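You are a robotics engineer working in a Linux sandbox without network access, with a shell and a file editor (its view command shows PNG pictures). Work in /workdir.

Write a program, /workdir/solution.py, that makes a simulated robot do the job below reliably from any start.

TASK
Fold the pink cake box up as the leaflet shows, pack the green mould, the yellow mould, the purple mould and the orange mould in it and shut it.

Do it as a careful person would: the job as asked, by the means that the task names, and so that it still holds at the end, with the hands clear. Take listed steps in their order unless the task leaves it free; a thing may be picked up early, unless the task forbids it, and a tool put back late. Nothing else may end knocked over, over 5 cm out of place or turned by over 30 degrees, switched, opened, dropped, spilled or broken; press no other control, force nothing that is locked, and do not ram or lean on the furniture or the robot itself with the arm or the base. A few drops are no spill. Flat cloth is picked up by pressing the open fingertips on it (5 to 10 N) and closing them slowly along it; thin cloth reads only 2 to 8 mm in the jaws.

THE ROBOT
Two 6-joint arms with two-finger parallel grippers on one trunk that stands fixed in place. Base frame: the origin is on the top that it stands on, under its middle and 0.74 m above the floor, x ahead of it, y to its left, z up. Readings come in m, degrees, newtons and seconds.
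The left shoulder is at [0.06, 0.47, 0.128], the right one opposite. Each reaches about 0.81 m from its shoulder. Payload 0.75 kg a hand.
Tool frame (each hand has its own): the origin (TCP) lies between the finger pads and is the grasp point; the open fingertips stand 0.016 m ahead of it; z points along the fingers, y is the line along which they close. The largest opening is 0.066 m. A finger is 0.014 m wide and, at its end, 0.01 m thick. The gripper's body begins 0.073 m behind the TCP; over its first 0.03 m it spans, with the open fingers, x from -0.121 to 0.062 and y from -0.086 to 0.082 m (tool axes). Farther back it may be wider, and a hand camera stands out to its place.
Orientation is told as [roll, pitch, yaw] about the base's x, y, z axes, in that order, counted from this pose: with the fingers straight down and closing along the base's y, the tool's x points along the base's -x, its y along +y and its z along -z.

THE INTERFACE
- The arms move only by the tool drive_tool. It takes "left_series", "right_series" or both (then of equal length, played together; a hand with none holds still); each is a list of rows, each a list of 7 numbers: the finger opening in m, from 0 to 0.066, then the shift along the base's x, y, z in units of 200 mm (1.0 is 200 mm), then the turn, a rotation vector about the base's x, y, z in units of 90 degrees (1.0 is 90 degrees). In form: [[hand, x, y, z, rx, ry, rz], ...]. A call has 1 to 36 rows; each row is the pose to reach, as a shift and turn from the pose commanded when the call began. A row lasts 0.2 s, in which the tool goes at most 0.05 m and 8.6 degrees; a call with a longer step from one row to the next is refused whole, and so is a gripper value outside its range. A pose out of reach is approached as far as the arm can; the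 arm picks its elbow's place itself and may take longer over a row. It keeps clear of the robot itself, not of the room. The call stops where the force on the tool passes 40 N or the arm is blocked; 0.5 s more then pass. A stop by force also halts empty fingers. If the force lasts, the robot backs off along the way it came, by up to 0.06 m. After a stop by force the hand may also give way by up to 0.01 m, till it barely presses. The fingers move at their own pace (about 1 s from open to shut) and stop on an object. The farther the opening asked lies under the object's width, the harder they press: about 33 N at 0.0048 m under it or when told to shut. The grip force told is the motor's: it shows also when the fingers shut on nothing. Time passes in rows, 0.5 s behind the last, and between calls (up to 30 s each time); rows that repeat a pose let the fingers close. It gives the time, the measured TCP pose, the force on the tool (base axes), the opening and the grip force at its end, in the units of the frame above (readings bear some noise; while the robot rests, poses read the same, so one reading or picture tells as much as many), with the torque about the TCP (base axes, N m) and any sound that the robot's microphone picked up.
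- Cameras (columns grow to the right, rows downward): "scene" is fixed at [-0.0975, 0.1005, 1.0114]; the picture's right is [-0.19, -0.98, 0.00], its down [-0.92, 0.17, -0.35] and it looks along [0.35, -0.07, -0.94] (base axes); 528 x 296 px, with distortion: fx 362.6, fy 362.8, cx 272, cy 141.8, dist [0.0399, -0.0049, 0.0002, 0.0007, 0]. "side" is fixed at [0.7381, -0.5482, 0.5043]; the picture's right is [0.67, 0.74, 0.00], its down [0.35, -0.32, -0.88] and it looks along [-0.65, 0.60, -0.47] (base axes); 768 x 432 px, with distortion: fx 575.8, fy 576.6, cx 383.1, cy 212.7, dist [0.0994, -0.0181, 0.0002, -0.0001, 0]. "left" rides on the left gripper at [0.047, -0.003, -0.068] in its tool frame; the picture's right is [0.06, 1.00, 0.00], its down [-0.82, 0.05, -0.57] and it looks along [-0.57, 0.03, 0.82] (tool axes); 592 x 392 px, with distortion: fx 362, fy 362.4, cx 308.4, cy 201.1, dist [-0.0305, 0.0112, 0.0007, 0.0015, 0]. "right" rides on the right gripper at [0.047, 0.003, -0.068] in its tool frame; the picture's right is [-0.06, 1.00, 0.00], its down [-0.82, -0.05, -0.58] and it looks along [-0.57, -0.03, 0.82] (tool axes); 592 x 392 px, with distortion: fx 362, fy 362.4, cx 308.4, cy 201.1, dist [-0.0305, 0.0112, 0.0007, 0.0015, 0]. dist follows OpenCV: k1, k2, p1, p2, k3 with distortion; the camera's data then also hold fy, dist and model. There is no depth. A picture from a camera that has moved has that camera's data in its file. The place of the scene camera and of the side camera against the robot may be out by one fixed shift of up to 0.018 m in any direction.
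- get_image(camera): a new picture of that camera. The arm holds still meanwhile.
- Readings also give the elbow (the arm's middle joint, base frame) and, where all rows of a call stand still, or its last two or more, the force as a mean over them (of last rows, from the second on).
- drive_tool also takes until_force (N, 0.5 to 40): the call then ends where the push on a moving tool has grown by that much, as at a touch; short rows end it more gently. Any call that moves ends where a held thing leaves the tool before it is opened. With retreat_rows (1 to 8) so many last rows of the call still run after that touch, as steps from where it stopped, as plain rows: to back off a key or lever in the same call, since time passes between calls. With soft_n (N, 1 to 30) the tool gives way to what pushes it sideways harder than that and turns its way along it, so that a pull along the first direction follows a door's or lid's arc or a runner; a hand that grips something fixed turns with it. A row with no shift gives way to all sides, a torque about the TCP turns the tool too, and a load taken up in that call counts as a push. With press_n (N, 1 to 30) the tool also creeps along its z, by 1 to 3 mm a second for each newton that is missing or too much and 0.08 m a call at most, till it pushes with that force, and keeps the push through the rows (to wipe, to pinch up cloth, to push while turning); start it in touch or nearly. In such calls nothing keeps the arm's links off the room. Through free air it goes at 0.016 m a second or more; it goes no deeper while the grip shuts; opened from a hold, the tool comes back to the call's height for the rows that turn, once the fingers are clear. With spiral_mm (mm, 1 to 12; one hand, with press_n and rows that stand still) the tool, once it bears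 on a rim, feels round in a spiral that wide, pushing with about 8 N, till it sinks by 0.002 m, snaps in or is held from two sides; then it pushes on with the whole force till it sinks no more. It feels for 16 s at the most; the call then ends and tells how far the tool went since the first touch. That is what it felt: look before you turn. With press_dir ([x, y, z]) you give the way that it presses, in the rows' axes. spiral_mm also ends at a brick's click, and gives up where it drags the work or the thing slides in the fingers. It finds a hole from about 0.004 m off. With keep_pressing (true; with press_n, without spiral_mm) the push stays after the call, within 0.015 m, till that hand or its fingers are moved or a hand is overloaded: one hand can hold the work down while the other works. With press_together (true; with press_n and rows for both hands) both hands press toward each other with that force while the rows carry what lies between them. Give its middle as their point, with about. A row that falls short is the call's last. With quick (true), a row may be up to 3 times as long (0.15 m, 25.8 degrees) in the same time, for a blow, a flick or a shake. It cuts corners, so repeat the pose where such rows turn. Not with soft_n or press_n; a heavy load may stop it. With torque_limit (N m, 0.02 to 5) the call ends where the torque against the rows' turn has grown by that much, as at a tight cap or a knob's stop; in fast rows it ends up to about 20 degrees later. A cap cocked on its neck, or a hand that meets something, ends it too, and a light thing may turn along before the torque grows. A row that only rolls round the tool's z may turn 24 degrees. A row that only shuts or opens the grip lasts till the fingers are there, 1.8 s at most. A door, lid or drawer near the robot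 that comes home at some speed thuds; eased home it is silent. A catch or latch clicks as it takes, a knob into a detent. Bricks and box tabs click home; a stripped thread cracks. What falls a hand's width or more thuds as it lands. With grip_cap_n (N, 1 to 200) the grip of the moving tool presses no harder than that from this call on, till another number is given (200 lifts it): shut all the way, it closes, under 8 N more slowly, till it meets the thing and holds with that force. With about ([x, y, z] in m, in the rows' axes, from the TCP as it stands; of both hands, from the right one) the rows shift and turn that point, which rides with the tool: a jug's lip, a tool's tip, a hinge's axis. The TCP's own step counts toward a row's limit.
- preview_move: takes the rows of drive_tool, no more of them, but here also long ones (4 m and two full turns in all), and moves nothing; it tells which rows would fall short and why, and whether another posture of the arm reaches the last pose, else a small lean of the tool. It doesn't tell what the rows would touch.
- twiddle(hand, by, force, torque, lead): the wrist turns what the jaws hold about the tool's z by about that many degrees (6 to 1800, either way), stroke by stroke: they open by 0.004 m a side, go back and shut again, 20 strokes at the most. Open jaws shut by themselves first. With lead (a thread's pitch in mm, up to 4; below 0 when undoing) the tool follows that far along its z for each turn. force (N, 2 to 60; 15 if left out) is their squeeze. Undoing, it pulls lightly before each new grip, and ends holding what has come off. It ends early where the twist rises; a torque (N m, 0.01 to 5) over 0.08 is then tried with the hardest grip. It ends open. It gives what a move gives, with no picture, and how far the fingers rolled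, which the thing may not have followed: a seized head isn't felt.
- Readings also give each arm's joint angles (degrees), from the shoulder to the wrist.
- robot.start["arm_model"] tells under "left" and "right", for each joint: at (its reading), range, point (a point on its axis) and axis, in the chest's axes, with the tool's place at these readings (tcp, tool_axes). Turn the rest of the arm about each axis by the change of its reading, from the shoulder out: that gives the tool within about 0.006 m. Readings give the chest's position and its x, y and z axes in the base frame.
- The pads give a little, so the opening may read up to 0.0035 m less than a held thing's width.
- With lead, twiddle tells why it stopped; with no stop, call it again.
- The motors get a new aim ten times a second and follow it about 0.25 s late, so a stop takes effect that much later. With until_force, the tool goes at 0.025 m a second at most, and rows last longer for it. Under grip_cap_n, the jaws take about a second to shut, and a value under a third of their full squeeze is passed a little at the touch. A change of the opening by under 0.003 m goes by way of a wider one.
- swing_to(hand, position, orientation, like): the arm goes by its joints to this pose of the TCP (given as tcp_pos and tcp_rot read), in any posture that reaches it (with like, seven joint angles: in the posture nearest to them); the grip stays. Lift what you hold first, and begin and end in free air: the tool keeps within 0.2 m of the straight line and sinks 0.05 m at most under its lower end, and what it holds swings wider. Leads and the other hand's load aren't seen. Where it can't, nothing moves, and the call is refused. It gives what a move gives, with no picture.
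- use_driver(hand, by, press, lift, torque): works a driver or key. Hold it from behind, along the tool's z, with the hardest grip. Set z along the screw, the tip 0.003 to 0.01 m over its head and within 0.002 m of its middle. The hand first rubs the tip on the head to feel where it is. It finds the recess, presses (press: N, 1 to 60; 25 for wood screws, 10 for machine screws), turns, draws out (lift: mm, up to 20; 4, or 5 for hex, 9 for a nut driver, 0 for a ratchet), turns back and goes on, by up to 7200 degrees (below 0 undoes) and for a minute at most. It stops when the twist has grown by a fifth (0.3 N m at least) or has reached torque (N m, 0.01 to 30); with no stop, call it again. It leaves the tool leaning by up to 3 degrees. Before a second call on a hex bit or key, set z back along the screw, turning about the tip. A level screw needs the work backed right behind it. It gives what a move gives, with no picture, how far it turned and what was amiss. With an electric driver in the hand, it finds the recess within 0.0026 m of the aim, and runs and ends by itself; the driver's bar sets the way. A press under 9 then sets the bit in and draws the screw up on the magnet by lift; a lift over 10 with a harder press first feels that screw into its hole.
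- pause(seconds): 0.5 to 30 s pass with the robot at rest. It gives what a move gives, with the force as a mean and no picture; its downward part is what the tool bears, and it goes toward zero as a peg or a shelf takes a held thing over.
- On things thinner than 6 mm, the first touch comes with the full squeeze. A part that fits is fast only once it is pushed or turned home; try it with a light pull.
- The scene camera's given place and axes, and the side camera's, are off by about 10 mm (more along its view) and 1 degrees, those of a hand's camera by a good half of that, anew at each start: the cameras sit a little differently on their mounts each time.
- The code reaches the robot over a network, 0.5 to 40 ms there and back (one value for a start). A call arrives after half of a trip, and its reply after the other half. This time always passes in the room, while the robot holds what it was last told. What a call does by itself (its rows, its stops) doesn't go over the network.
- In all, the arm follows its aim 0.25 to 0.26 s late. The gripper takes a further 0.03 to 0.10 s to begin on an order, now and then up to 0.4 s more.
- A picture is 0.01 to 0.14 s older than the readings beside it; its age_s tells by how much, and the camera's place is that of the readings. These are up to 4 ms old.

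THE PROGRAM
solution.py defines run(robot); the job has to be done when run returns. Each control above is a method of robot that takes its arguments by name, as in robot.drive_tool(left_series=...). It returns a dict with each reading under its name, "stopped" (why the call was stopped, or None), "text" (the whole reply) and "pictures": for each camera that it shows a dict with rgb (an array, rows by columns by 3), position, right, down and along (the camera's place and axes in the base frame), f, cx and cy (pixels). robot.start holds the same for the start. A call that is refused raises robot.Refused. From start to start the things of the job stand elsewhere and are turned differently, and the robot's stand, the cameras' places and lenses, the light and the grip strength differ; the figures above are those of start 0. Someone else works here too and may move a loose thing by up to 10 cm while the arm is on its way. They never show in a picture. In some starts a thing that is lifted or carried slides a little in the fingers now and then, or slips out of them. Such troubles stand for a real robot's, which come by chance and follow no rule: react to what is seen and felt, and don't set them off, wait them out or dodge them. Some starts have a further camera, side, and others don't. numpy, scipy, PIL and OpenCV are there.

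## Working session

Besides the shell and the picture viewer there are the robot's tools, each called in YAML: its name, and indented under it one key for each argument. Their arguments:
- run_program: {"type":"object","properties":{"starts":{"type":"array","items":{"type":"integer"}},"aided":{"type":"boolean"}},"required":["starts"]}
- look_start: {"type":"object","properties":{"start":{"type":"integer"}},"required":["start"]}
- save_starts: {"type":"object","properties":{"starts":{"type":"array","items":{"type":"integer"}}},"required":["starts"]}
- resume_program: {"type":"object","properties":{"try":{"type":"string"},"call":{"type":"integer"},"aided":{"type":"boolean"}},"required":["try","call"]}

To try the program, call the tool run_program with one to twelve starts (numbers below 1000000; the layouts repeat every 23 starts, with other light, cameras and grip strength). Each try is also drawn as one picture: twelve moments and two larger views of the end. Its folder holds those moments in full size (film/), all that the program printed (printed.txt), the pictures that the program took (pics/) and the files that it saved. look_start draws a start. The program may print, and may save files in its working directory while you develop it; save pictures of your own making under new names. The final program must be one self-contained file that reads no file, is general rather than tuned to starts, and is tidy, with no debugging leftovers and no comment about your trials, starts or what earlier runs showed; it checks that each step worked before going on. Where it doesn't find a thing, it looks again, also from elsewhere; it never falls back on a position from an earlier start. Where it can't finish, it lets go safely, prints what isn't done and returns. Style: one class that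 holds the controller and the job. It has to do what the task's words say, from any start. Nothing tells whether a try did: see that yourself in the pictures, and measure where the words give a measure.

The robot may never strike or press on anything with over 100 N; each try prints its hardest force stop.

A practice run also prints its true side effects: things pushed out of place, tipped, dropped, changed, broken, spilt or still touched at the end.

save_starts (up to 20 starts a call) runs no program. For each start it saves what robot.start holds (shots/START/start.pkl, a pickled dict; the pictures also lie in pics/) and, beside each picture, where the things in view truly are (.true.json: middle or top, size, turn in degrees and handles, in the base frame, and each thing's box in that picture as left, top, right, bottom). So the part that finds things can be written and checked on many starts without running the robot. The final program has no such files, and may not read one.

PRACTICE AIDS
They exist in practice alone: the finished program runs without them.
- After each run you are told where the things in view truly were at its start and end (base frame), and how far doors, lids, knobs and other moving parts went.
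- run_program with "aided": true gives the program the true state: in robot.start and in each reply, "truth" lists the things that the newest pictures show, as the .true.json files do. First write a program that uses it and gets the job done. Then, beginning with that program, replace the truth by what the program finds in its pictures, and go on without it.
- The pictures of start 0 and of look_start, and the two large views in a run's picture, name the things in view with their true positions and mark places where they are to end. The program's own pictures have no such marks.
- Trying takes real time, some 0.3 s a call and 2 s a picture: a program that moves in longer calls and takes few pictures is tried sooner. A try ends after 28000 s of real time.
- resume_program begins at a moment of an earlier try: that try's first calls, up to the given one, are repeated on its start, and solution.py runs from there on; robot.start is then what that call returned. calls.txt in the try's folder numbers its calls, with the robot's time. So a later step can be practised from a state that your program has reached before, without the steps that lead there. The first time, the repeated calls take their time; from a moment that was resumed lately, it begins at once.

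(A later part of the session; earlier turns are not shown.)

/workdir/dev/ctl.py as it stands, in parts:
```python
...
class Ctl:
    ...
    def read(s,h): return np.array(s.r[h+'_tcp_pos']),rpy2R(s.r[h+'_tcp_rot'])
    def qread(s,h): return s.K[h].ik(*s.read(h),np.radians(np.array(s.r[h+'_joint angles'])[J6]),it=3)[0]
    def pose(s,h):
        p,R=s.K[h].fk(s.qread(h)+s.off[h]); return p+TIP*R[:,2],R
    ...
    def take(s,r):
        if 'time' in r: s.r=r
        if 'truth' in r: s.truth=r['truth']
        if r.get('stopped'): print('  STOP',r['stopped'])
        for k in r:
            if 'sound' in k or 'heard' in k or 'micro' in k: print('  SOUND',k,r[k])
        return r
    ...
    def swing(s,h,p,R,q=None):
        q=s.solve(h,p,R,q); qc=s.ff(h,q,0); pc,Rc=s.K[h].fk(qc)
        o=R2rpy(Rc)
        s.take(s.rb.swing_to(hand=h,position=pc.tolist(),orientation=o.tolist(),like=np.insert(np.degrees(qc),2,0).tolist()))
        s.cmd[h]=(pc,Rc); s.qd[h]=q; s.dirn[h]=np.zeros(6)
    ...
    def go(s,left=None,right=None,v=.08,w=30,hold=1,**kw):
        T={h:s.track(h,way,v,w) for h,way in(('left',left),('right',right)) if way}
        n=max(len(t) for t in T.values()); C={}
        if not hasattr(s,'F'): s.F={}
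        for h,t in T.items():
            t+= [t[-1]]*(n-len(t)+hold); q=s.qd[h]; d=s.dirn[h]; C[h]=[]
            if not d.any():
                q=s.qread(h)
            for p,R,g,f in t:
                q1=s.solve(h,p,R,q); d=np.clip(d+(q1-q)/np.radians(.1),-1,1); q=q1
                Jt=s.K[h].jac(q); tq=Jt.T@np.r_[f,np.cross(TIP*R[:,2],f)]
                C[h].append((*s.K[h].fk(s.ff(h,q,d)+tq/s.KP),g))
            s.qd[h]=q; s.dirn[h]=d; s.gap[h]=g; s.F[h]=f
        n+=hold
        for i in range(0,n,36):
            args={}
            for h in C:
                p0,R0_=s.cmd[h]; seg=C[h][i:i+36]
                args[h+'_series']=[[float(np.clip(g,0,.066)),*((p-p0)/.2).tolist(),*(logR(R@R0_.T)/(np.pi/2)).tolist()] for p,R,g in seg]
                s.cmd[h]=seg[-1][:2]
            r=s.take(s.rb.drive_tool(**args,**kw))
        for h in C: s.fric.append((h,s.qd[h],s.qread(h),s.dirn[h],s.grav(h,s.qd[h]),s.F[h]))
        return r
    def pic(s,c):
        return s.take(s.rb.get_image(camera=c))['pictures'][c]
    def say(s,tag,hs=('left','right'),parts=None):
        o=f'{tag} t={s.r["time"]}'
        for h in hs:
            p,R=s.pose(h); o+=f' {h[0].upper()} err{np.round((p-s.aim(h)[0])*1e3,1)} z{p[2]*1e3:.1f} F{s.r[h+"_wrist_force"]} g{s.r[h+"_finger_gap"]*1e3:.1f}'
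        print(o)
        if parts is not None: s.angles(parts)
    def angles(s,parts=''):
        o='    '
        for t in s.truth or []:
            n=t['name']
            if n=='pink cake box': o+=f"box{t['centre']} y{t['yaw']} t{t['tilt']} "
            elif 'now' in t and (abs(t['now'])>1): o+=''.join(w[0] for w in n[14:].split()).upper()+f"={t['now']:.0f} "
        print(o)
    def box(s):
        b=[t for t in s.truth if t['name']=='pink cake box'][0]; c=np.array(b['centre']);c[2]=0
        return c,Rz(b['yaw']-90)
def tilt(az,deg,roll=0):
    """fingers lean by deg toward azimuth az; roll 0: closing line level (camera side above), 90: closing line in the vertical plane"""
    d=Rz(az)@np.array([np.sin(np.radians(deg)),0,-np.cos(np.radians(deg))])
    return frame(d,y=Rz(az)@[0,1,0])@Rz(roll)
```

View /workdir/tmp/v.png

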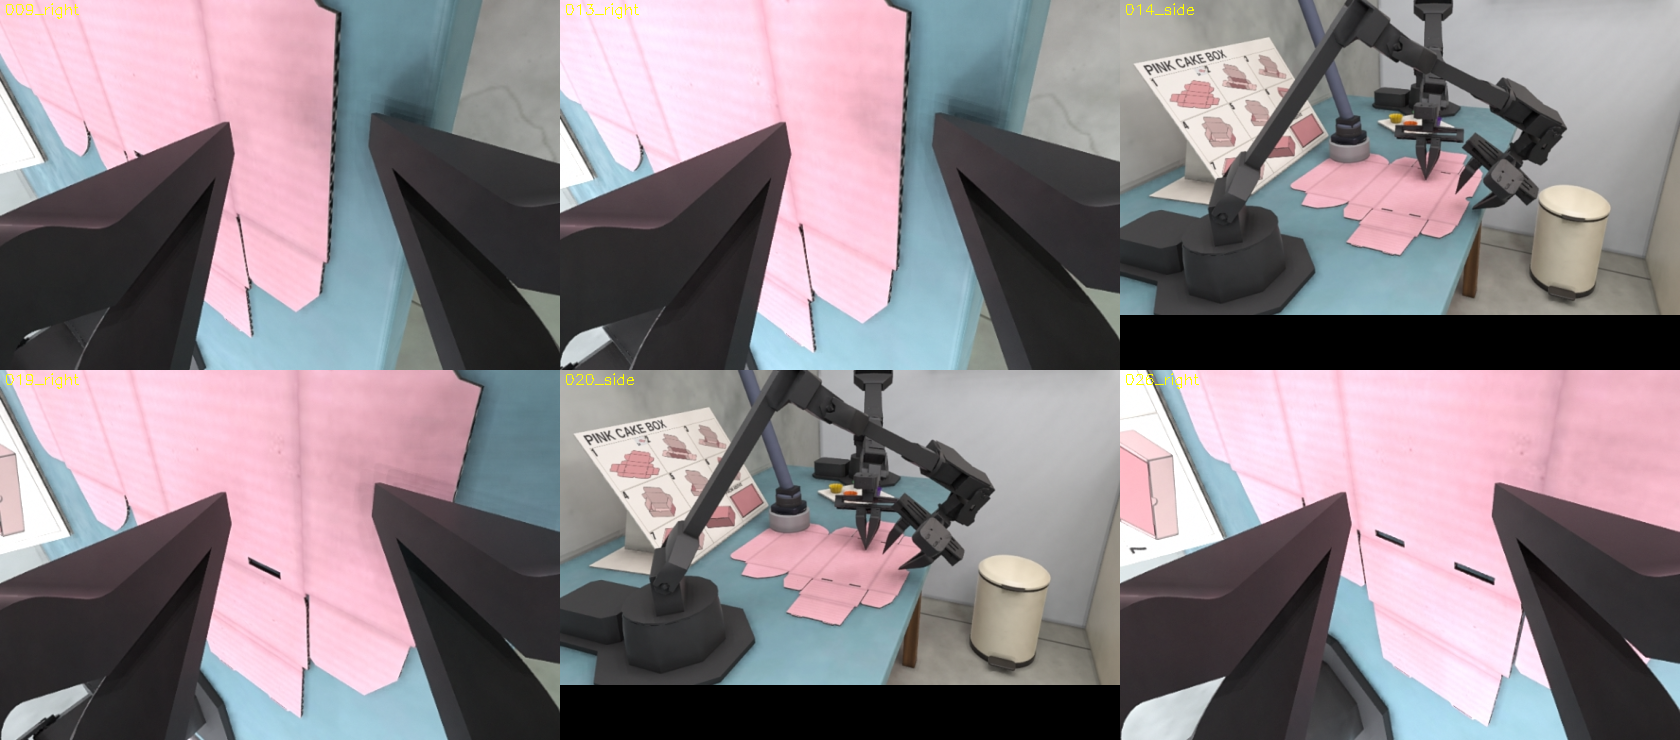

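```bash
cd /workdir/dev; cat > exp4.py <<'E'
def run(robot):
    s=Ctl(robot)
    s.off={'right':np.radians([2.2,.25,.03,-3.5,-1.21,-.52]),'left':np.radians([1.85,-.84,-.29,-1.8,-2.37,.17])}
    s.off['right'][1:3]+=np.radians([-.04*4.8,-.12*3.3]); s.off['left'][1:3]+=np.radians([.09*7,.06*3.4])
    out={}
    RL=tilt(-90,100,180)
    s.swing('left',[.27,.03,.13],RL); print(np.degrees(s.qd['left']).round())
    for k,(yaw,g) in enumerate([(0,.066),(0,.02),(0,0),(45,0),(90,0),(90,.066)]):
        R=tilt(yaw,0)
        if k==0: s.swing('right',[.27,-.07,.11],R)
        s.go(right=[([.27,-.07,.11],R,g)],hold=4)
        out[k]=(s.pic('left'),s.pic('right') if k<3 else None,s.pose('right'),s.r['right_finger_gap'])
    pickle.dump(out,open('log.pkl','wb'))
    s.swing('left',[.33,.35,.2],tilt(0,0))
    for name,R,g in [('vert',tilt(90,0),0),('vert open',tilt(90,0),.06),('x20',tilt(90,20),0),('x40',tilt(90,40),0),('y20',tilt(90,20,90),0),('y35',tilt(90,35,90),0),('y20o',tilt(90,20,90),.04),('y40o',tilt(90,40,90),.04)]:
        lo=R[:,1]*np.sign(R[2,1])*g/2*(abs(R[2,1])>.1)
        P=np.array([.2,-.12,0.003])+lo
        s.go(right=[(P+[0,0,.05],R,g),(P+[0,0,.02],R,g)])
        s.go(right=[(P-[0,0,.002],R,g)],v=.03); p,Rm=s.pose('right'); a=p[2]-P[2]
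        s.go(right=[(P-[0,0,.010],R,g)],v=.03); p,Rm=s.pose('right')
        print(name,round(a*1e3,1),round((p[2]-P[2])*1e3,1),s.r['right_wrist_force'],s.r['right_finger_gap'])
        s.go(right=[(P+[0,0,.05],R,g)])
E
cat kin.py ctl.py exp4.py > ../solution.py
```

```text
(no output)
```

run_program:
  starts: [11]
  aided: true

```text
start 11: the program crashed; ended at 0 s after 1 calls; force stops 0; side effects: none; picture: runs/009_start11/film.png
truly, at the start (base frame, m): pink cake box middle [0.222, -0.118, 0.002], turned 89.0 degrees; mould middle [0.07, 0.339, 0.02], turned -129.0 degrees; pink cake box inside top [0.218, -0.118, 0.003], turned 89.0 degrees; mould middle [0.017, 0.274, 0.02], turned -122.0 degrees; mould middle [0.135, 0.286, 0.02], turned -115.0 degrees; mould middle [0.083, 0.221, 0.02], turned -108.0 degrees; pink cake box left inner wall middle [0.218, -0.317, 0.002], turned to 0.0 degrees (shut 90.0, open 0.0); pink cake box left front ear middle [0.3, -0.248, 0.002], turned to -0.0 degrees (shut 90.0, open 0.0); pink cake box left wall top middle [0.218, -0.286, 0.002], turned to 0.0 degrees (shut 90.0, open 0.0); pink cake box left outer wall middle [0.219, -0.255, 0.002], turned to -0.0 degrees (shut 90.0, open 0.0); small white board middle [0.076, 0.28, 0.005], turned -129.0 degrees; pink cake box right inner wall middle [0.226, 0.08, 0.002], turned to 0.0 degrees (shut 90.0, open 0.0); pink cake box left back ear middle [0.139, -0.245, 0.002], turned to 0.0 degrees (shut 90.0, open 0.0); pink cake box right wall top middle [0.225, 0.05, 0.002], turned to 0.0 degrees (shut 90.0, open 0.0); pink cake box front wall middle [0.304, -0.12, 0.002], turned to -0.0 degrees (shut 90.0, open 0.0); pink cake box right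 front ear middle [0.305, 0.009, 0.002], turned to -0.0 degrees (shut 90.0, open 0.0)
truly, at the end (base frame, m): pink cake box middle [0.222, -0.118, 0.002], turned 89.0 degrees; mould middle [0.07, 0.339, 0.02], turned -129.0 degrees; pink cake box inside top [0.218, -0.118, 0.003], turned 89.0 degrees; mould middle [0.017, 0.274, 0.02], turned -122.0 degrees; mould middle [0.135, 0.286, 0.02], turned -115.0 degrees; mould middle [0.083, 0.221, 0.02], turned -108.0 degrees; pink cake box left inner wall middle [0.218, -0.317, 0.002], turned to 0.0 degrees (shut 90.0, open 0.0); pink cake box left front ear middle [0.3, -0.248, 0.002], turned to -0.0 degrees (shut 90.0, open 0.0); pink cake box left wall top middle [0.218, -0.286, 0.002], turned to 0.0 degrees (shut 90.0, open 0.0); pink cake box left outer wall middle [0.219, -0.255, 0.002], turned to -0.0 degrees (shut 90.0, open 0.0); small white board middle [0.076, 0.28, 0.005], turned -129.0 degrees; pink cake box right inner wall middle [0.226, 0.08, 0.002], turned to 0.0 degrees (shut 90.0, open 0.0); pink cake box left back ear middle [0.139, -0.245, 0.002], turned to 0.0 degrees (shut 90.0, open 0.0); pink cake box right wall top middle [0.225, 0.05, 0.002], turned to 0.0 degrees (shut 90.0, open 0.0); pink cake box front wall middle [0.304, -0.12, 0.002], turned to -0.0 degrees (shut 90.0, open 0.0); pink cake box right front ear middle [0.305, 0.009, 0.002], turned to -0.0 degrees (shut 90.0, open 0.0)
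truly, parts that move: pink cake box left inner wall turns from 90 (shut) to 0 (open) degrees: 0 at the start, 0 to 0 on the way, 0 at the end; pink cake box left front ear turns from 90 (shut) to 0 (open) degrees: -0 at the start, -0 to -0 on the way, -0 at the end; pink cake box left wall top turns from 90 (shut) to 0 (open) degrees: 0 at the start, 0 to 0 on the way, 0 at the end; pink cake box left outer wall turns from 90 (shut) to 0 (open) degrees: -0 at the start, -0 to -0 on the way, -0 at the end; pink cake box right inner wall turns from 90 (shut) to 0 (open) degrees: 0 at the start, 0 to 0 on the way, 0 at the end; pink cake box left back ear turns from 90 (shut) to 0 (open) degrees: 0 at the start, 0 to 0 on the way, 0 at the end; pink cake box right wall top turns from 90 (shut) to 0 (open) degrees: 0 at the start, 0 to 0 on the way, 0 at the end; pink cake box front wall turns from 90 (shut) to 0 (open) degrees: -0 at the start, -0 to -0 on the way, -0 at the end
Traceback (most recent call last):
  File "solution.py", line 153, in run
    s.swing('left',[.27,.03,.13],RL); print(np.degrees(s.qd['left']).round())
    ~~~~~~~^^^^^^^^^^^^^^^^^^^^^^^^^
  File "solution.py", line 90, in swing
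    s.take(s.rb.swing_to(hand=h,position=pc.tolist(),orientation=o.tolist(),like=np.insert(np.degrees(qc),2,0).tolist()))
           ~~~~~~~~~~~~~^^^^^^^^^^^^^^^^^^^^^^^^^^^^^^^^^^^^^^^^^^^^^^^^^^^^^^^^^^^^^^^^^^^^^^^^^^^^^^^^^^^^^^^^^^^^^^^^
Refused: it found no way there; nothing moved
```

```bash
cd /workdir/dev; sed -i 's/RL=tilt(-90,100,180)/RL=tilt(-90,65,0)/; s/\[.27,.03,.13\]/[.27,.05,.13]/; s/\[.27,-.07,.11\]/[.27,-.06,.09]/g' exp4.py; cat kin.py ctl.py exp4.py > ../solution.py
```

```text
(no output)
```

run_program:
  starts: [11]
  aided: true

```text
start 11: the program ran to its end; ended at 78 s after 50 calls; force stops 1, the hardest at 40 N; side effects: none; picture: runs/010_start11/film.png
truly, at the start (base frame, m): pink cake box middle [0.222, -0.118, 0.002], turned 89.0 degrees; mould middle [0.07, 0.339, 0.02], turned -129.0 degrees; pink cake box inside top [0.218, -0.118, 0.003], turned 89.0 degrees; mould middle [0.017, 0.274, 0.02], turned -122.0 degrees; mould middle [0.135, 0.286, 0.02], turned -115.0 degrees; mould middle [0.083, 0.221, 0.02], turned -108.0 degrees; pink cake box left inner wall middle [0.218, -0.317, 0.002], turned to 0.0 degrees (shut 90.0, open 0.0); pink cake box left front ear middle [0.3, -0.248, 0.002], turned to -0.0 degrees (shut 90.0, open 0.0); pink cake box left wall top middle [0.218, -0.286, 0.002], turned to 0.0 degrees (shut 90.0, open 0.0); pink cake box left outer wall middle [0.219, -0.255, 0.002], turned to -0.0 degrees (shut 90.0, open 0.0); small white board middle [0.076, 0.28, 0.005], turned -129.0 degrees; pink cake box right inner wall middle [0.226, 0.08, 0.002], turned to 0.0 degrees (shut 90.0, open 0.0); pink cake box left back ear middle [0.139, -0.245, 0.002], turned to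 0.0 degrees (shut 90.0, open 0.0); pink cake box right wall top middle [0.225, 0.05, 0.002], turned to 0.0 degrees (shut 90.0, open 0.0); pink cake box front wall middle [0.304, -0.12, 0.002], turned to -0.0 degrees (shut 90.0, open 0.0); pink cake box right front ear middle [0.305, 0.009, 0.002], turned to -0.0 degrees (shut 90.0, open 0.0)
truly, at the end (base frame, m): pink cake box middle [0.229, -0.105, 0.002], turned 88.0 degrees; mould middle [0.07, 0.339, 0.02], turned -129.0 degrees; pink cake box inside top [0.225, -0.105, 0.003], turned 88.0 degrees; mould middle [0.017, 0.274, 0.02], turned -122.0 degrees; mould middle [0.135, 0.286, 0.02], turned -115.0 degrees; mould middle [0.083, 0.221, 0.02], turned -108.0 degrees; pink cake box back wall middle [0.147, -0.102, 0.002], turned to 0.0 degrees (shut 90.0, open 0.0); pink cake box front wall middle [0.311, -0.107, 0.002], turned to 0.1 degrees (shut 90.0, open 0.0); pink cake box left outer wall middle [0.225, -0.241, 0.002], turned to 0.3 degrees (shut 90.0, open 0.0); pink cake box left back ear middle [0.145, -0.231, 0.002], turned to 0.2 degrees (shut 90.0, open 0.0); pink cake box lid middle [0.067, -0.1, 0.002], turned to -0.0 degrees (shut 90.0, open 0.0); pink cake box right outer wall middle [0.233, 0.032, 0.002], turned to 0.0 degrees (shut 90.0, open 0.0); pink cake box right back ear middle [0.152, 0.026, 0.002], turned to 0.0 degrees (shut 90.0, open 0.0); pink cake box left front ear middle [0.306, -0.235, 0.002], turned to 0.2 degrees (shut 90.0, open 0.0); pink cake box left wall top middle [0.224, -0.272, 0.002], turned to -0.0 degrees (shut 90.0, open 0.0); pink cake box right front ear middle [0.314, 0.022, 0.002], turned to 0.0 degrees (shut 90.0, open 0.0)
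truly, parts that move: pink cake box left inner wall turns from 90 (shut) to 0 (open) degrees: 0 at the start, 0 to 0 on the way, 0 at the end; pink cake box left front ear turns from 90 (shut) to 0 (open) degrees: -0 at the start, -0 to 0.2 on the way, 0.2 at the end; pink cake box left wall top turns from 90 (shut) to 0 (open) degrees: 0 at the start, 0 to 0 on the way, -0 at the end; pink cake box left outer wall turns from 90 (shut) to 0 (open) degrees: -0 at the start, -0 to 0.4 on the way, 0.3 at the end; pink cake box right inner wall turns from 90 (shut) to 0 (open) degrees: 0 at the start, 0 to 0 on the way, 0 at the end; pink cake box left back ear turns from 90 (shut) to 0 (open) degrees: 0 at the start, 0 to 0.2 on the way, 0.2 at the end; pink cake box right wall top turns from 90 (shut) to 0 (open) degrees: 0 at the start, 0 to 0 on the way, -0 at the end; pink cake box front wall turns from 90 (shut) to 0 (open) degrees: -0 at the start, -0 to 0.1 on the way, 0.1 at the end
[  45.    5.  127.  103.   42. -127.]
vert 0.3 0.1 [-2.3, -7.2, 24.7] 0.0
vert open 0.3 0.2 [0.6, -4.9, 24.7] 0.0599
x20 2.7 2.8 [-5.0, -10.5, 26.0] 0.0
x40 5.0 4.9 [-4.3, -9.3, 21.6] 0.0
  STOP stopped in row 3 (right hand): the force on the tool passed its limit at 40 N (the readings are from after the stop); the commanded pose is now the measured one
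y20 2.1 6.4 [-0.2, 2.2, 3.5] 0.0131
y35 12.7 6.3 [0.2, -0.1, 6.5] 0.0
y20o 12.5 5.5 [0.4, 1.3, 5.2] 0.0395
y40o 13.2 7.5 [-1.5, -0.1, 6.7] 0.0393
```

```bash
cd /workdir; python3 - <<'E'
import pickle,cv2,numpy as np
d=pickle.load(open('runs/010_start11/log.pkl','rb'))
ims=[(255*(d[k][0]['rgb'][:,:,::-1]/255.)**.6).astype(np.uint8) for k in range(6)]
cv2.imwrite('tmp/v.png',np.vstack([np.hstack(ims[:3]),np.hstack(ims[3:])]))
E
tail -22 runs/010_start11/calls.txt | head -10
```

```text
29 42.6 s drive_tool
30 44.2 s drive_tool
31 46.4 s drive_tool
32 47.9 s drive_tool
33 49.0 s drive_tool
34 50.6 s drive_tool
35 55.0 s drive_tool
36 56.5 s drive_tool
37 57.8 s drive_tool
38 59.3 s drive_tool
```

View /workdir/tmp/v.png

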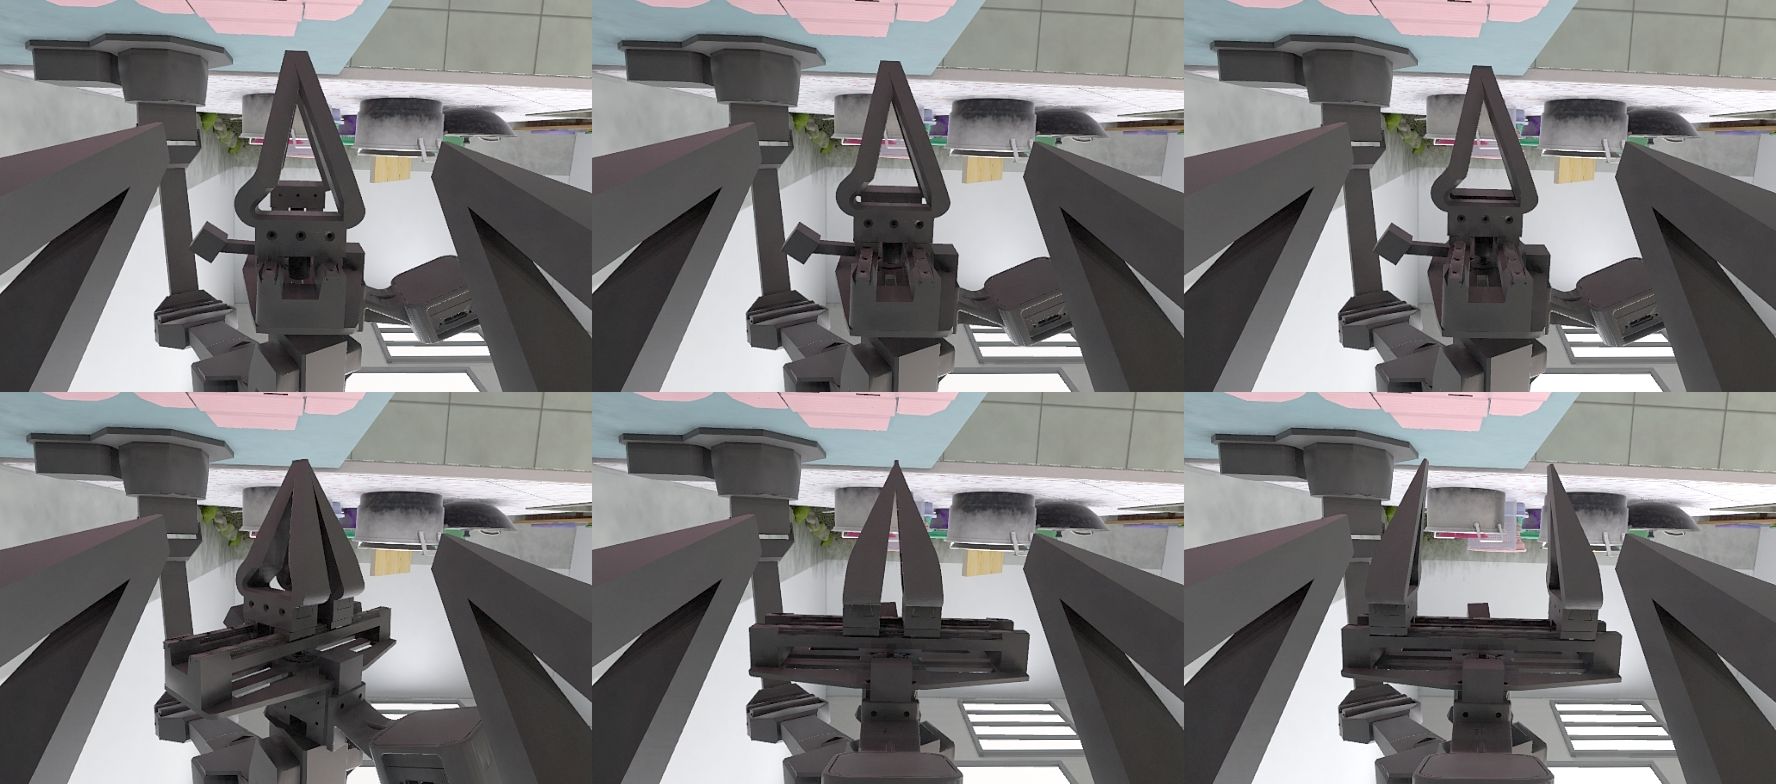

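```bash
cd /workdir/dev; python3 - <<'E'
s=open('ctl.py').read()
s=s.replace("""            r=s.take(s.rb.drive_tool(**args,**kw))
""","""            r=s.take(s.rb.drive_tool(**args,**kw))
            if r['stopped']:
                for h in C: s.cmd[h]=s.read(h); s.qd[h]=s.qread(h); s.dirn[h]=np.zeros(6); s.F[h]=np.zeros(3)
                return r
""")
s+='''
def cal11(s):
    s.off={'right':np.radians([2.2,.25,.03,-3.5,-1.21,-.52]),'left':np.radians([1.85,-.84,-.29,-1.8,-2.37,.17])}
    s.off['right'][1:3]+=np.radians([-.04*4.8,-.12*3.3]); s.off['left'][1:3]+=np.radians([.09*7,.06*3.4])
'''
open('ctl.py','w').write(s)
E
cat > exp4.py <<'E'
def run(robot):
    s=Ctl(robot); cal11(s)
    s.swing('right',[.2,-.12,.08],tilt(90,0))
    for az,t,roll,g in [(90,0,0,.04),(90,10,90,.04),(90,20,90,.04),(90,30,90,.04),(90,40,90,.04),(90,50,90,.04),(90,55,90,.066),(90,20,90,0),(90,35,90,0),(90,20,0,0),(90,55,0,0),(90,-20,0,0),(90,-35,0,0)]:
        R=tilt(az,t,roll)
        lo=R[:,1]*np.sign(R[2,1])*g/2*(abs(R[2,1])>.1)
        P=np.array([.2,-.12,0.003])+lo
        s.go(right=[(P+[0,0,.05],R,g),(P+[0,0,.015],R,g)]); o=[]
        for z in(.006,.003,0,-.003):
            s.go(right=[(P+[0,0,z],R,g)],v=.03); p,Rm=s.pose('right'); o.append((round((p[2]-P[2])*1e3,1),s.r['right_wrist_force'][2]))
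        print(t,roll,g,[(float(a),b) for a,b in o],s.r['right_finger_gap'])
        s.go(right=[(P+[0,0,.05],R,g)])
E
cat kin.py ctl.py exp4.py > ../solution.py
```

```text
(no output)
```

run_program:
  starts: [11]
  aided: true

```text
start 11: the program ran to its end; ended at 107 s after 79 calls; force stops 0; side effects: none; picture: runs/011_start11/film.png
truly, at the start (base frame, m): pink cake box middle [0.222, -0.118, 0.002], turned 89.0 degrees; mould middle [0.07, 0.339, 0.02], turned -129.0 degrees; pink cake box inside top [0.218, -0.118, 0.003], turned 89.0 degrees; mould middle [0.017, 0.274, 0.02], turned -122.0 degrees; mould middle [0.135, 0.286, 0.02], turned -115.0 degrees; mould middle [0.083, 0.221, 0.02], turned -108.0 degrees; pink cake box left inner wall middle [0.218, -0.317, 0.002], turned to 0.0 degrees (shut 90.0, open 0.0); pink cake box left front ear middle [0.3, -0.248, 0.002], turned to -0.0 degrees (shut 90.0, open 0.0); pink cake box left wall top middle [0.218, -0.286, 0.002], turned to 0.0 degrees (shut 90.0, open 0.0); pink cake box left outer wall middle [0.219, -0.255, 0.002], turned to -0.0 degrees (shut 90.0, open 0.0); small white board middle [0.076, 0.28, 0.005], turned -129.0 degrees; pink cake box right inner wall middle [0.226, 0.08, 0.002], turned to 0.0 degrees (shut 90.0, open 0.0); pink cake box left back ear middle [0.139, -0.245, 0.002], turned to 0.0 degrees (shut 90.0, open 0.0); pink cake box right wall top middle [0.225, 0.05, 0.002], turned to 0.0 degrees (shut 90.0, open 0.0); pink cake box front wall middle [0.304, -0.12, 0.002], turned to -0.0 degrees (shut 90.0, open 0.0); pink cake box right front ear middle [0.305, 0.009, 0.002], turned to -0.0 degrees (shut 90.0, open 0.0)
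truly, at the end (base frame, m): pink cake box middle [0.23, -0.098, 0.002], turned 88.0 degrees; mould middle [0.07, 0.339, 0.02], turned -129.0 degrees; pink cake box inside top [0.226, -0.098, 0.003], turned 88.0 degrees; mould middle [0.017, 0.274, 0.02], turned -122.0 degrees; mould middle [0.135, 0.286, 0.02], turned -115.0 degrees; mould middle [0.083, 0.221, 0.02], turned -108.0 degrees; pink cake box back wall middle [0.148, -0.095, 0.002], turned to 0.0 degrees (shut 90.0, open 0.0); pink cake box front wall middle [0.312, -0.101, 0.002], turned to 0.1 degrees (shut 90.0, open 0.0); pink cake box left outer wall middle [0.225, -0.234, 0.002], turned to 0.2 degrees (shut 90.0, open 0.0); pink cake box left back ear middle [0.145, -0.223, 0.002], turned to 0.0 degrees (shut 90.0, open 0.0); pink cake box lid middle [0.068, -0.092, 0.002], turned to -0.0 degrees (shut 90.0, open 0.0); pink cake box right back ear middle [0.155, 0.034, 0.002], turned to 0.1 degrees (shut 90.0, open 0.0); pink cake box right outer wall middle [0.236, 0.038, 0.002], turned to 0.0 degrees (shut 90.0, open 0.0); pink cake box left wall top middle [0.224, -0.266, 0.002], turned to -0.0 degrees (shut 90.0, open 0.0); pink cake box left front ear middle [0.306, -0.23, 0.002], turned to 0.0 degrees (shut 90.0, open 0.0); pink cake box left lid wing middle [0.063, -0.209, 0.002], turned to 0.0 degrees (shut 90.0, open 0.0)
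truly, parts that move: pink cake box left inner wall turns from 90 (shut) to 0 (open) degrees: 0 at the start, 0 to 0 on the way, -0 at the end; pink cake box left front ear turns from 90 (shut) to 0 (open) degrees: -0 at the start, -0 to -0 on the way, 0 at the end; pink cake box left wall top turns from 90 (shut) to 0 (open) degrees: 0 at the start, 0 to 0 on the way, -0 at the end; pink cake box left outer wall turns from 90 (shut) to 0 (open) degrees: -0 at the start, -0 to 0.5 on the way, 0.2 at the end; pink cake box right inner wall turns from 90 (shut) to 0 (open) degrees: 0 at the start, 0 to 0 on the way, 0 at the end; pink cake box left back ear turns from 90 (shut) to 0 (open) degrees: 0 at the start, 0 to 0.1 on the way, 0 at the end; pink cake box right wall top turns from 90 (shut) to 0 (open) degrees: 0 at the start, 0 to 0 on the way, -0 at the end; pink cake box front wall turns from 90 (shut) to 0 (open) degrees: -0 at the start, -0 to 0.1 on the way, 0.1 at the end
0 0 0.04 [(4.8, 4.3), (2.6, 2.9), (0.4, 7.1), (0.4, 12.6)] 0.0396
10 90 0.04 [(4.5, 3.8), (2.0, 4.0), (1.3, 7.9), (1.2, 12.5)] 0.0398
20 90 0.04 [(4.1, 3.5), (3.3, 9.5), (2.7, 13.0), (2.5, 17.3)] 0.0403
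30 90 0.04 [(5.3, 5.8), (4.9, 10.9), (4.1, 15.2), (3.6, 19.5)] 0.0388
40 90 0.04 [(6.3, 6.2), (5.8, 11.6), (5.5, 14.2), (5.2, 17.8)] 0.0382
50 90 0.04 [(7.6, 9.7), (7.5, 10.6), (6.8, 13.9), (6.7, 18.6)] 0.0383
55 90 0.066 [(8.4, 8.3), (7.5, 11.5), (7.6, 15.1), (7.3, 18.7)] 0.0643
20 90 0 [(3.8, 3.5), (3.1, 7.4), (2.6, 13.1), (2.0, 17.0)] 0.0001
35 90 0 [(5.6, 5.2), (5.0, 9.8), (4.5, 12.8), (4.0, 15.2)] 0.0001
20 0 0 [(4.9, 3.3), (2.6, 7.2), (2.6, 12.2), (2.7, 18.3)] 0.0001
55 0 0 [(6.6, 6.6), (6.5, 9.1), (6.2, 13.0), (6.3, 16.0)] 0.0001
-20 0 0 [(5.1, 4.1), (2.7, 4.2), (2.5, 9.5), (2.3, 15.3)] 0.0001
-35 0 0 [(5.2, 2.5), (4.1, 7.4), (4.0, 10.7), (3.9, 13.9)] 0.0001
```

```bash
cd /workdir/dev; cat > exp3.py <<'E'
def run(robot):
    s=Ctl(robot); cal11(s)
    c,B=s.box(); W=lambda x,y,z:c+B@np.array([x,y,z])/1000
    RL=tilt(-80,35,0)
    s.swing('left',W(0,60,80),RL); s.go(left=[(W(0,60,30),RL,0)])
    s.go(left=[(W(0,60,7),RL,0),(None,None,None,[0,0,-12])],v=.04); s.say('press',['left'])
    RR=tilt(90,0,90); Y=-50
    s.swing('right',W(130,Y,80),RR); print(np.degrees(s.qd['right']).round())
    s.go(right=[(W(126,Y,20),RR,0)])
    s.go(right=[(W(126,Y,1),RR,0)],v=.03); s.say('down',['right'])
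    for x in(120,115,110):
        s.go(right=[(W(x,Y,1),RR,0)],v=.03); s.say('in',['right'],'')
    s.pic('side')
    for a in(10,20,30,45,60,75,90):
        r=46 if a<50 else 44
        s.go(right=[(W(64+r*np.cos(np.radians(a)),Y,1+r*np.sin(np.radians(min(a,55)))),RR,0)],v=.03); s.say(f'arc{a}',['right'],'')
        if a in(30,90): s.pic('right');s.pic('side')
    s.go(right=[(W(130,Y,40),RR,0)]); s.say('off',['right'],'')
    s.take(robot.pause(seconds=5)); s.say('later',['right'],'')
    s.take(robot.pause(seconds=25)); s.say('later',['right'],'')
    s.pic('side')
E
cat kin.py ctl.py exp3.py > ../solution.py
```

```text
(no output)
```

run_program:
  starts: [11]
  aided: true

```text
start 11: the program ran to its end; ended at 55 s after 25 calls; force stops 0; side effects: cake box is still touched; picture: runs/012_start11/film.png
truly, at the start (base frame, m): pink cake box middle [0.222, -0.118, 0.002], turned 89.0 degrees; mould middle [0.07, 0.339, 0.02], turned -129.0 degrees; pink cake box inside top [0.218, -0.118, 0.003], turned 89.0 degrees; mould middle [0.017, 0.274, 0.02], turned -122.0 degrees; mould middle [0.135, 0.286, 0.02], turned -115.0 degrees; mould middle [0.083, 0.221, 0.02], turned -108.0 degrees; pink cake box left inner wall middle [0.218, -0.317, 0.002], turned to 0.0 degrees (shut 90.0, open 0.0); pink cake box left front ear middle [0.3, -0.248, 0.002], turned to -0.0 degrees (shut 90.0, open 0.0); pink cake box left wall top middle [0.218, -0.286, 0.002], turned to 0.0 degrees (shut 90.0, open 0.0); pink cake box left outer wall middle [0.219, -0.255, 0.002], turned to -0.0 degrees (shut 90.0, open 0.0); small white board middle [0.076, 0.28, 0.005], turned -129.0 degrees; pink cake box right inner wall middle [0.226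, 0.08, 0.002], turned to 0.0 degrees (shut 90.0, open 0.0); pink cake box left back ear middle [0.139, -0.245, 0.002], turned to 0.0 degrees (shut 90.0, open 0.0); pink cake box right wall top middle [0.225, 0.05, 0.002], turned to 0.0 degrees (shut 90.0, open 0.0); pink cake box front wall middle [0.304, -0.12, 0.002], turned to -0.0 degrees (shut 90.0, open 0.0); pink cake box right front ear middle [0.305, 0.009, 0.002], turned to -0.0 degrees (shut 90.0, open 0.0)
truly, at the end (base frame, m): pink cake box middle [0.221, -0.118, 0.002], turned 88.0 degrees; mould middle [0.07, 0.339, 0.02], turned -129.0 degrees; pink cake box inside top [0.217, -0.118, 0.003], turned 88.0 degrees; mould middle [0.017, 0.274, 0.02], turned -122.0 degrees; mould middle [0.135, 0.286, 0.02], turned -115.0 degrees; mould middle [0.083, 0.221, 0.02], turned -108.0 degrees; pink cake box right outer wall middle [0.225, 0.018, 0.002], turned to 0.0 degrees (shut 90.0, open 0.0); pink cake box front wall middle [0.303, -0.12, 0.002], turned to 0.2 degrees (shut 90.0, open 0.0); pink cake box right back ear middle [0.144, 0.013, 0.002], turned to 0.0 degrees (shut 90.0, open 0.0); pink cake box right wall top middle [0.226, 0.05, 0.002], turned to -0.0 degrees (shut 90.0, open 0.0); pink cake box right front ear middle [0.305, 0.008, 0.002], turned to 0.0 degrees (shut 90.0, open 0.0); pink cake box left front ear middle [0.298, -0.249, 0.002], turned to -0.0 degrees (shut 90.0, open 0.0); pink cake box back wall middle [0.139, -0.116, 0.002], turned to 0.0 degrees (shut 90.0, open 0.0); pink cake box right inner wall middle [0.226, 0.08, 0.002], turned to -0.0 degrees (shut 90.0, open 0.0); pink cake box left outer wall middle [0.217, -0.255, 0.002], turned to 0.3 degrees (shut 90.0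, open 0.0); pink cake box right lid wing middle [0.061, 0.004, 0.002], turned to 0.0 degrees (shut 90.0, open 0.0)
truly, parts that move: pink cake box left inner wall turns from 90 (shut) to 0 (open) degrees: 0 at the start, 0 to 0 on the way, 0 at the end; pink cake box left front ear turns from 90 (shut) to 0 (open) degrees: -0 at the start, -0 to -0 on the way, -0 at the end; pink cake box left wall top turns from 90 (shut) to 0 (open) degrees: 0 at the start, 0 to 0 on the way, -0 at the end; pink cake box left outer wall turns from 90 (shut) to 0 (open) degrees: -0 at the start, -0 to 0.3 on the way, 0.3 at the end; pink cake box right inner wall turns from 90 (shut) to 0 (open) degrees: 0 at the start, 0 to 0 on the way, -0 at the end; pink cake box left back ear turns from 90 (shut) to 0 (open) degrees: 0 at the start, 0 to 0 on the way, 0 at the end; pink cake box right wall top turns from 90 (shut) to 0 (open) degrees: 0 at the start, 0 to 0 on the way, -0 at the end; pink cake box front wall turns from 90 (shut) to 0 (open) degrees: -0 at the start, -0 to 0.6 on the way, 0.2 at the end
press t=5.8 L err[-1.2  1.   0.3] z7.3 F[2.0, -3.6, 13.4] g0.0
[44. 15. 96.  4. 71. 46.]
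down t=10.8 R err[-0.8  0.7 -0.2] z0.8 F[0.4, 0.5, 5.0] g0.0
in t=11.8 R err[ 0.5 -0.7  0.2] z1.2 F[7.6, 6.7, -3.5] g0.0
    box[0.222, -0.118, 0.002] y89.0 t0 
in t=12.7 R err[ 2.1 -0.7  0.8] z1.8 F[9.8, 6.3, -3.4] g0.0
    box[0.222, -0.118, 0.002] y89.0 t0 
in t=13.6 R err[ 6.2 -1.8  1.2] z2.2 F[10.0, 5.8, -2.3] g0.0
    box[0.221, -0.118, 0.002] y89.0 t0 
arc10 t=14.8 R err[-0.4  0.9  1.8] z10.8 F[1.1, 0.6, -4.7] g0.0
    box[0.221, -0.118, 0.002] y88.0 t0 
arc20 t=15.9 R err[ 0.  -0.2  0.5] z17.2 F[1.5, -1.1, -5.4] g0.0
    box[0.221, -0.118, 0.002] y88.0 t0 
arc30 t=17.0 R err[0.5 0.6 0.4] z24.4 F[3.6, 3.2, -3.6] g0.0
    box[0.221, -0.118, 0.002] y88.0 t0 
arc45 t=18.4 R err[-0.2 -0.8 -0.1] z33.4 F[7.9, 5.6, -3.2] g0.0
    box[0.221, -0.118, 0.002] y88.0 t0 
arc60 t=19.5 R err[-1.5 -1.7 -0.2] z36.8 F[7.0, 7.0, -1.7] g0.0
    box[0.221, -0.118, 0.002] y88.0 t0 
arc75 t=20.7 R err[-0.2 -1.2 -0.3] z36.7 F[6.5, 6.7, -1.7] g0.0
    box[0.221, -0.118, 0.002] y88.0 t0 
arc90 t=21.8 R err[-0.1  0.3 -0.2] z36.8 F[7.0, 7.1, -1.2] g0.0
    box[0.221, -0.118, 0.002] y88.0 t0 
off t=23.6 R err[-0.7 -1.   0.5] z40.5 F[-7.6, -5.3, -0.3] g0.0
    box[0.221, -0.118, 0.002] y88.0 t0 
later t=29.1 R err[-0.3 -0.3  1. ] z41.0 F[-5.1, -5.0, -0.4] g0.0
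    box[0.221, -0.118, 0.002] y88.0 t0 
later t=54.6 R err[ 1.2 -0.1  0.7] z40.7 F[-2.0, -1.1, 0.7] g0.0
    box[0.221, -0.118, 0.002] y88.0 t0
```

```bash
cd /workdir/dev; cat > exp3.py <<'E'
def run(robot):
    s=Ctl(robot); cal11(s)
    c,B=s.box(); W=lambda x,y,z:c+B@np.array([x,y,z])/1000
    RL=tilt(-80,35,0)
    s.swing('left',W(0,30,80),RL); s.go(left=[(W(0,30,30),RL,0)])
    s.go(left=[(W(0,30,7),RL,0),(None,None,None,[0,0,-20])],v=.04); s.say('press',['left'])
    RR=tilt(90,0,90); Y=-50
    s.swing('right',W(130,Y,80),RR)
    s.go(right=[(W(126,Y,20),RR,0)])
    s.go(right=[(W(126,Y,1),RR,0)],v=.03); s.say('down',['right'])
    s.go(right=[(W(120,Y,0),RR,0,[-2,0,-1])],v=.03); s.say('in',['right'],'')
    s.go(right=[(W(120,Y,0),RR,0,[-10,0,-2])],v=.03); s.say('in',['right'],'')
    for a in(2,5,10,15,20,30,45,60,75,90):
        r=56; f=10*max(0,1-a/45); ca,sa=np.cos(np.radians(a)),np.sin(np.radians(a))
        s.go(right=[(W(64+r*ca,Y,r*np.sin(np.radians(min(a,45)))),RR,0,[-f*ca,0,-f*sa])],v=.03); s.say(f'arc{a}',['right'],'')
        if a in(30,90): s.pic('right');s.pic('side')
    s.go(right=[(W(130,Y,40),RR,0)]); s.say('off',['right'],'')
    s.take(robot.pause(seconds=5)); s.say('later',['right'],'')
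    s.take(robot.pause(seconds=25)); s.say('later',['right'],'')
    s.pic('side')
E
cat kin.py ctl.py exp3.py > ../solution.py
```

```text
(no output)
```

run_program:
  starts: [11]
  aided: true

```text
start 11: the program ran to its end; ended at 57 s after 26 calls; force stops 0; side effects: cake box is still touched; picture: runs/013_start11/film.png
truly, at the start (base frame, m): pink cake box middle [0.222, -0.118, 0.002], turned 89.0 degrees; mould middle [0.07, 0.339, 0.02], turned -129.0 degrees; pink cake box inside top [0.218, -0.118, 0.003], turned 89.0 degrees; mould middle [0.017, 0.274, 0.02], turned -122.0 degrees; mould middle [0.135, 0.286, 0.02], turned -115.0 degrees; mould middle [0.083, 0.221, 0.02], turned -108.0 degrees; pink cake box left inner wall middle [0.218, -0.317, 0.002], turned to 0.0 degrees (shut 90.0, open 0.0); pink cake box left front ear middle [0.3, -0.248, 0.002], turned to -0.0 degrees (shut 90.0, open 0.0); pink cake box left wall top middle [0.218, -0.286, 0.002], turned to 0.0 degrees (shut 90.0, open 0.0); pink cake box left outer wall middle [0.219, -0.255, 0.002], turned to -0.0 degrees (shut 90.0, open 0.0); small white board middle [0.076, 0.28, 0.005], turned -129.0 degrees; pink cake box right inner wall middle [0.226, 0.08, 0.002], turned to 0.0 degrees (shut 90.0, open 0.0); pink cake box left back ear middle [0.139, -0.245, 0.002], turned to 0.0 degrees (shut 90.0, open 0.0); pink cake box right wall top middle [0.225, 0.05, 0.002], turned to 0.0 degrees (shut 90.0, open 0.0); pink cake box front wall middle [0.304, -0.12, 0.002], turned to -0.0 degrees (shut 90.0, open 0.0); pink cake box right front ear middle [0.305, 0.009, 0.002], turned to -0.0 degrees (shut 90.0, open 0.0)
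truly, at the end (base frame, m): pink cake box middle [0.218, -0.116, 0.002], turned 87.0 degrees; mould middle [0.07, 0.339, 0.02], turned -129.0 degrees; pink cake box inside top [0.214, -0.116, 0.003], turned 87.0 degrees; mould middle [0.017, 0.274, 0.02], turned -122.0 degrees; mould middle [0.135, 0.286, 0.02], turned -115.0 degrees; mould middle [0.083, 0.221, 0.02], turned -108.0 degrees; pink cake box back wall middle [0.136, -0.112, 0.002], turned to 0.1 degrees (shut 90.0, open 0.0); pink cake box front wall middle [0.299, -0.12, 0.002], turned to 1.2 degrees (shut 90.0, open 0.0); pink cake box right outer wall middle [0.224, 0.02, 0.002], turned to 0.6 degrees (shut 90.0, open 0.0); pink cake box left front ear middle [0.292, -0.248, 0.002], turned to 0.0 degrees (shut 90.0, open 0.0); pink cake box right back ear middle [0.144, 0.016, 0.002], turned to 0.0 degrees (shut 90.0, open 0.0); pink cake box right front ear middle [0.305, 0.008, 0.002], turned to 0.0 degrees (shut 90.0, open 0.0); pink cake box right wall top middle [0.226, 0.052, 0.002], turned to -0.0 degrees (shut 90.0, open 0.0); pink cake box right inner wall middle [0.228, 0.082, 0.002], turned to -0.0 degrees (shut 90.0, open 0.0); pink cake box lid middle [0.056, -0.108, 0.002], turned to -0.2 degrees (shut 90.0, open 0.0); pink cake box left outer wall middle [0.211, -0.252, 0.002], turned to 0.4 degrees (shut 90.0, open 0.0)
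truly, parts that move: pink cake box left inner wall turns from 90 (shut) to 0 (open) degrees: 0 at the start, 0 to 0 on the way, 0 at the end; pink cake box left front ear turns from 90 (shut) to 0 (open) degrees: -0 at the start, -0 to -0 on the way, 0 at the end; pink cake box left wall top turns from 90 (shut) to 0 (open) degrees: 0 at the start, 0 to 0 on the way, -0 at the end; pink cake box left outer wall turns from 90 (shut) to 0 (open) degrees: -0 at the start, -0 to 0.4 on the way, 0.4 at the end; pink cake box right inner wall turns from 90 (shut) to 0 (open) degrees: 0 at the start, 0 to 0 on the way, -0 at the end; pink cake box left back ear turns from 90 (shut) to 0 (open) degrees: 0 at the start, 0 to 0 on the way, 0 at the end; pink cake box right wall top turns from 90 (shut) to 0 (open) degrees: 0 at the start, 0 to 0 on the way, -0 at the end; pink cake box front wall turns from 90 (shut) to 0 (open) degrees: -0 at the start, -0 to 1.3 on the way, 1.2 at the end
press t=6.0 L err[-1.7  2.4  0.2] z7.2 F[0.5, -4.7, 18.9] g0.0
down t=11.1 R err[-1.1  0.5 -0.1] z0.9 F[2.2, 1.3, 6.3] g0.1
in t=12.2 R err[-0.7 -0.3  0.9] z0.9 F[9.6, 5.7, -1.1] g0.1
    box[0.221, -0.117, 0.002] y89.0 t0 
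in t=13.3 R err[-6.6 -1.2  1. ] z1.0 F[11.5, 4.2, 0.6] g0.1
    box[0.219, -0.116, 0.002] y88.0 t0 
arc2 t=14.3 R err[-8.8 -2.8 -0.3] z1.6 F[8.7, 1.0, -3.2] g0.1
    box[0.218, -0.116, 0.002] y87.0 t0 
arc5 t=15.2 R err[-8.7 -2.6 -2.3] z2.6 F[5.9, 0.9, -4.6] g0.1
    box[0.218, -0.116, 0.002] y87.0 t0 FW=1 
arc10 t=16.2 R err[-17.2   1.2  -3.7] z6.1 F[0.2, 0.3, -5.3] g0.1
    box[0.218, -0.116, 0.002] y87.0 t0 FW=1 
arc15 t=17.1 R err[-15.1   1.5  -4.2] z10.2 F[0.9, -0.1, -4.9] g0.1
    box[0.218, -0.116, 0.002] y87.0 t0 FW=1 
arc20 t=18.0 R err[-12.1   2.1  -3. ] z16.1 F[1.1, -0.5, -4.4] g0.1
    box[0.218, -0.116, 0.002] y87.0 t0 FW=1 
arc30 t=19.2 R err[-8.5  1.2 -2.6] z25.4 F[4.0, 4.1, -3.5] g0.1
    box[0.218, -0.116, 0.002] y87.0 t0 FW=1 
arc45 t=20.5 R err[-2.1 -1.4  0.2] z39.8 F[5.5, 4.7, -2.5] g0.1
    box[0.218, -0.116, 0.002] y87.0 t0 FW=1 
arc60 t=21.7 R err[-1.6  0.3  0. ] z39.6 F[4.1, 2.3, -2.6] g0.1
    box[0.218, -0.116, 0.002] y87.0 t0 FW=1 
arc75 t=23.0 R err[-0.8  0.1  0.1] z39.7 F[7.4, 6.2, -2.5] g0.1
    box[0.218, -0.116, 0.002] y87.0 t0 FW=1 
arc90 t=24.4 R err[ 0.3 -0.2 -0.3] z39.3 F[6.5, 5.8, -2.4] g0.1
    box[0.218, -0.116, 0.002] y87.0 t0 FW=1 
off t=26.1 R err[ 0.1  0.3 -0.4] z39.6 F[-6.4, -5.7, 0.0] g0.1
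    box[0.218, -0.116, 0.002] y87.0 t0 FW=1 
later t=31.6 R err[0.9 0.7 0.2] z40.2 F[-5.4, -4.5, 0.3] g0.1
    box[0.218, -0.116, 0.002] y87.0 t0 FW=1 
later t=57.1 R err[ 2.4  0.7 -0.1] z39.9 F[-1.2, -2.5, 0.7] g0.1
    box[0.218, -0.116, 0.002] y87.0 t0 FW=1
```

```bash
cd /workdir/dev; cat > exp3.py <<'E'
def run(robot):
    s=Ctl(robot); cal11(s)
    c,B=s.box(); W=lambda x,y,z:c+B@np.array([x,y,z])/1000
    RL=tilt(-80,35,0)
    s.swing('left',W(-20,20,80),RL); s.go(left=[(W(-20,20,30),RL,0)])
    s.go(left=[(W(-20,20,7),RL,0),(None,None,None,[0,0,-8])],v=.04); s.say('press',['left'])
    s.go(left=[(W(55,20,7),RL,0,[3,0,-8]),(None,None,None,[0,0,-14])],v=.04); s.say('drag',['left'],'')
    s.pic('side')
    c,B=s.box()
    RR=tilt(180,35,0); Y=-40
    s.swing('right',W(140,Y,80),RR); print(np.degrees(s.qd['right']).round())
    s.go(right=[(W(135,Y,-22),RR,0),(W(100,Y,-22),RR,0)],v=.05); s.say('under',['right'],'')
    s.pic('side')
    def arc(a,r=50): return W(54+r*np.cos(np.radians(a))+8*np.sin(np.radians(a)),Y,r*np.sin(np.radians(a))-10*np.cos(np.radians(a)))
    last=0
    for top in(20,45,70,90,110,130):
        for a in range(last,top+1,5):
            s.go(right=[(arc(a,44),RR,0)],v=.04)
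            if a%15==0 or a==top: s.say(f'arc{a}',['right'],'')
        s.pic('side')
        last=max(0,top-45)
        s.go(right=[(arc(a,44),RR,0) for a in range(top,last-1,-5)],v=.05); s.say('off',['right'],'')
        s.take(robot.pause(seconds=10)); s.angles()
    s.go(right=[(W(120,Y,40),RR,0)]); s.angles()
    s.take(robot.pause(seconds=30)); s.angles()
    s.pic('side')
E
cat kin.py ctl.py exp3.py > ../solution.py
```

```text
(no output)
```

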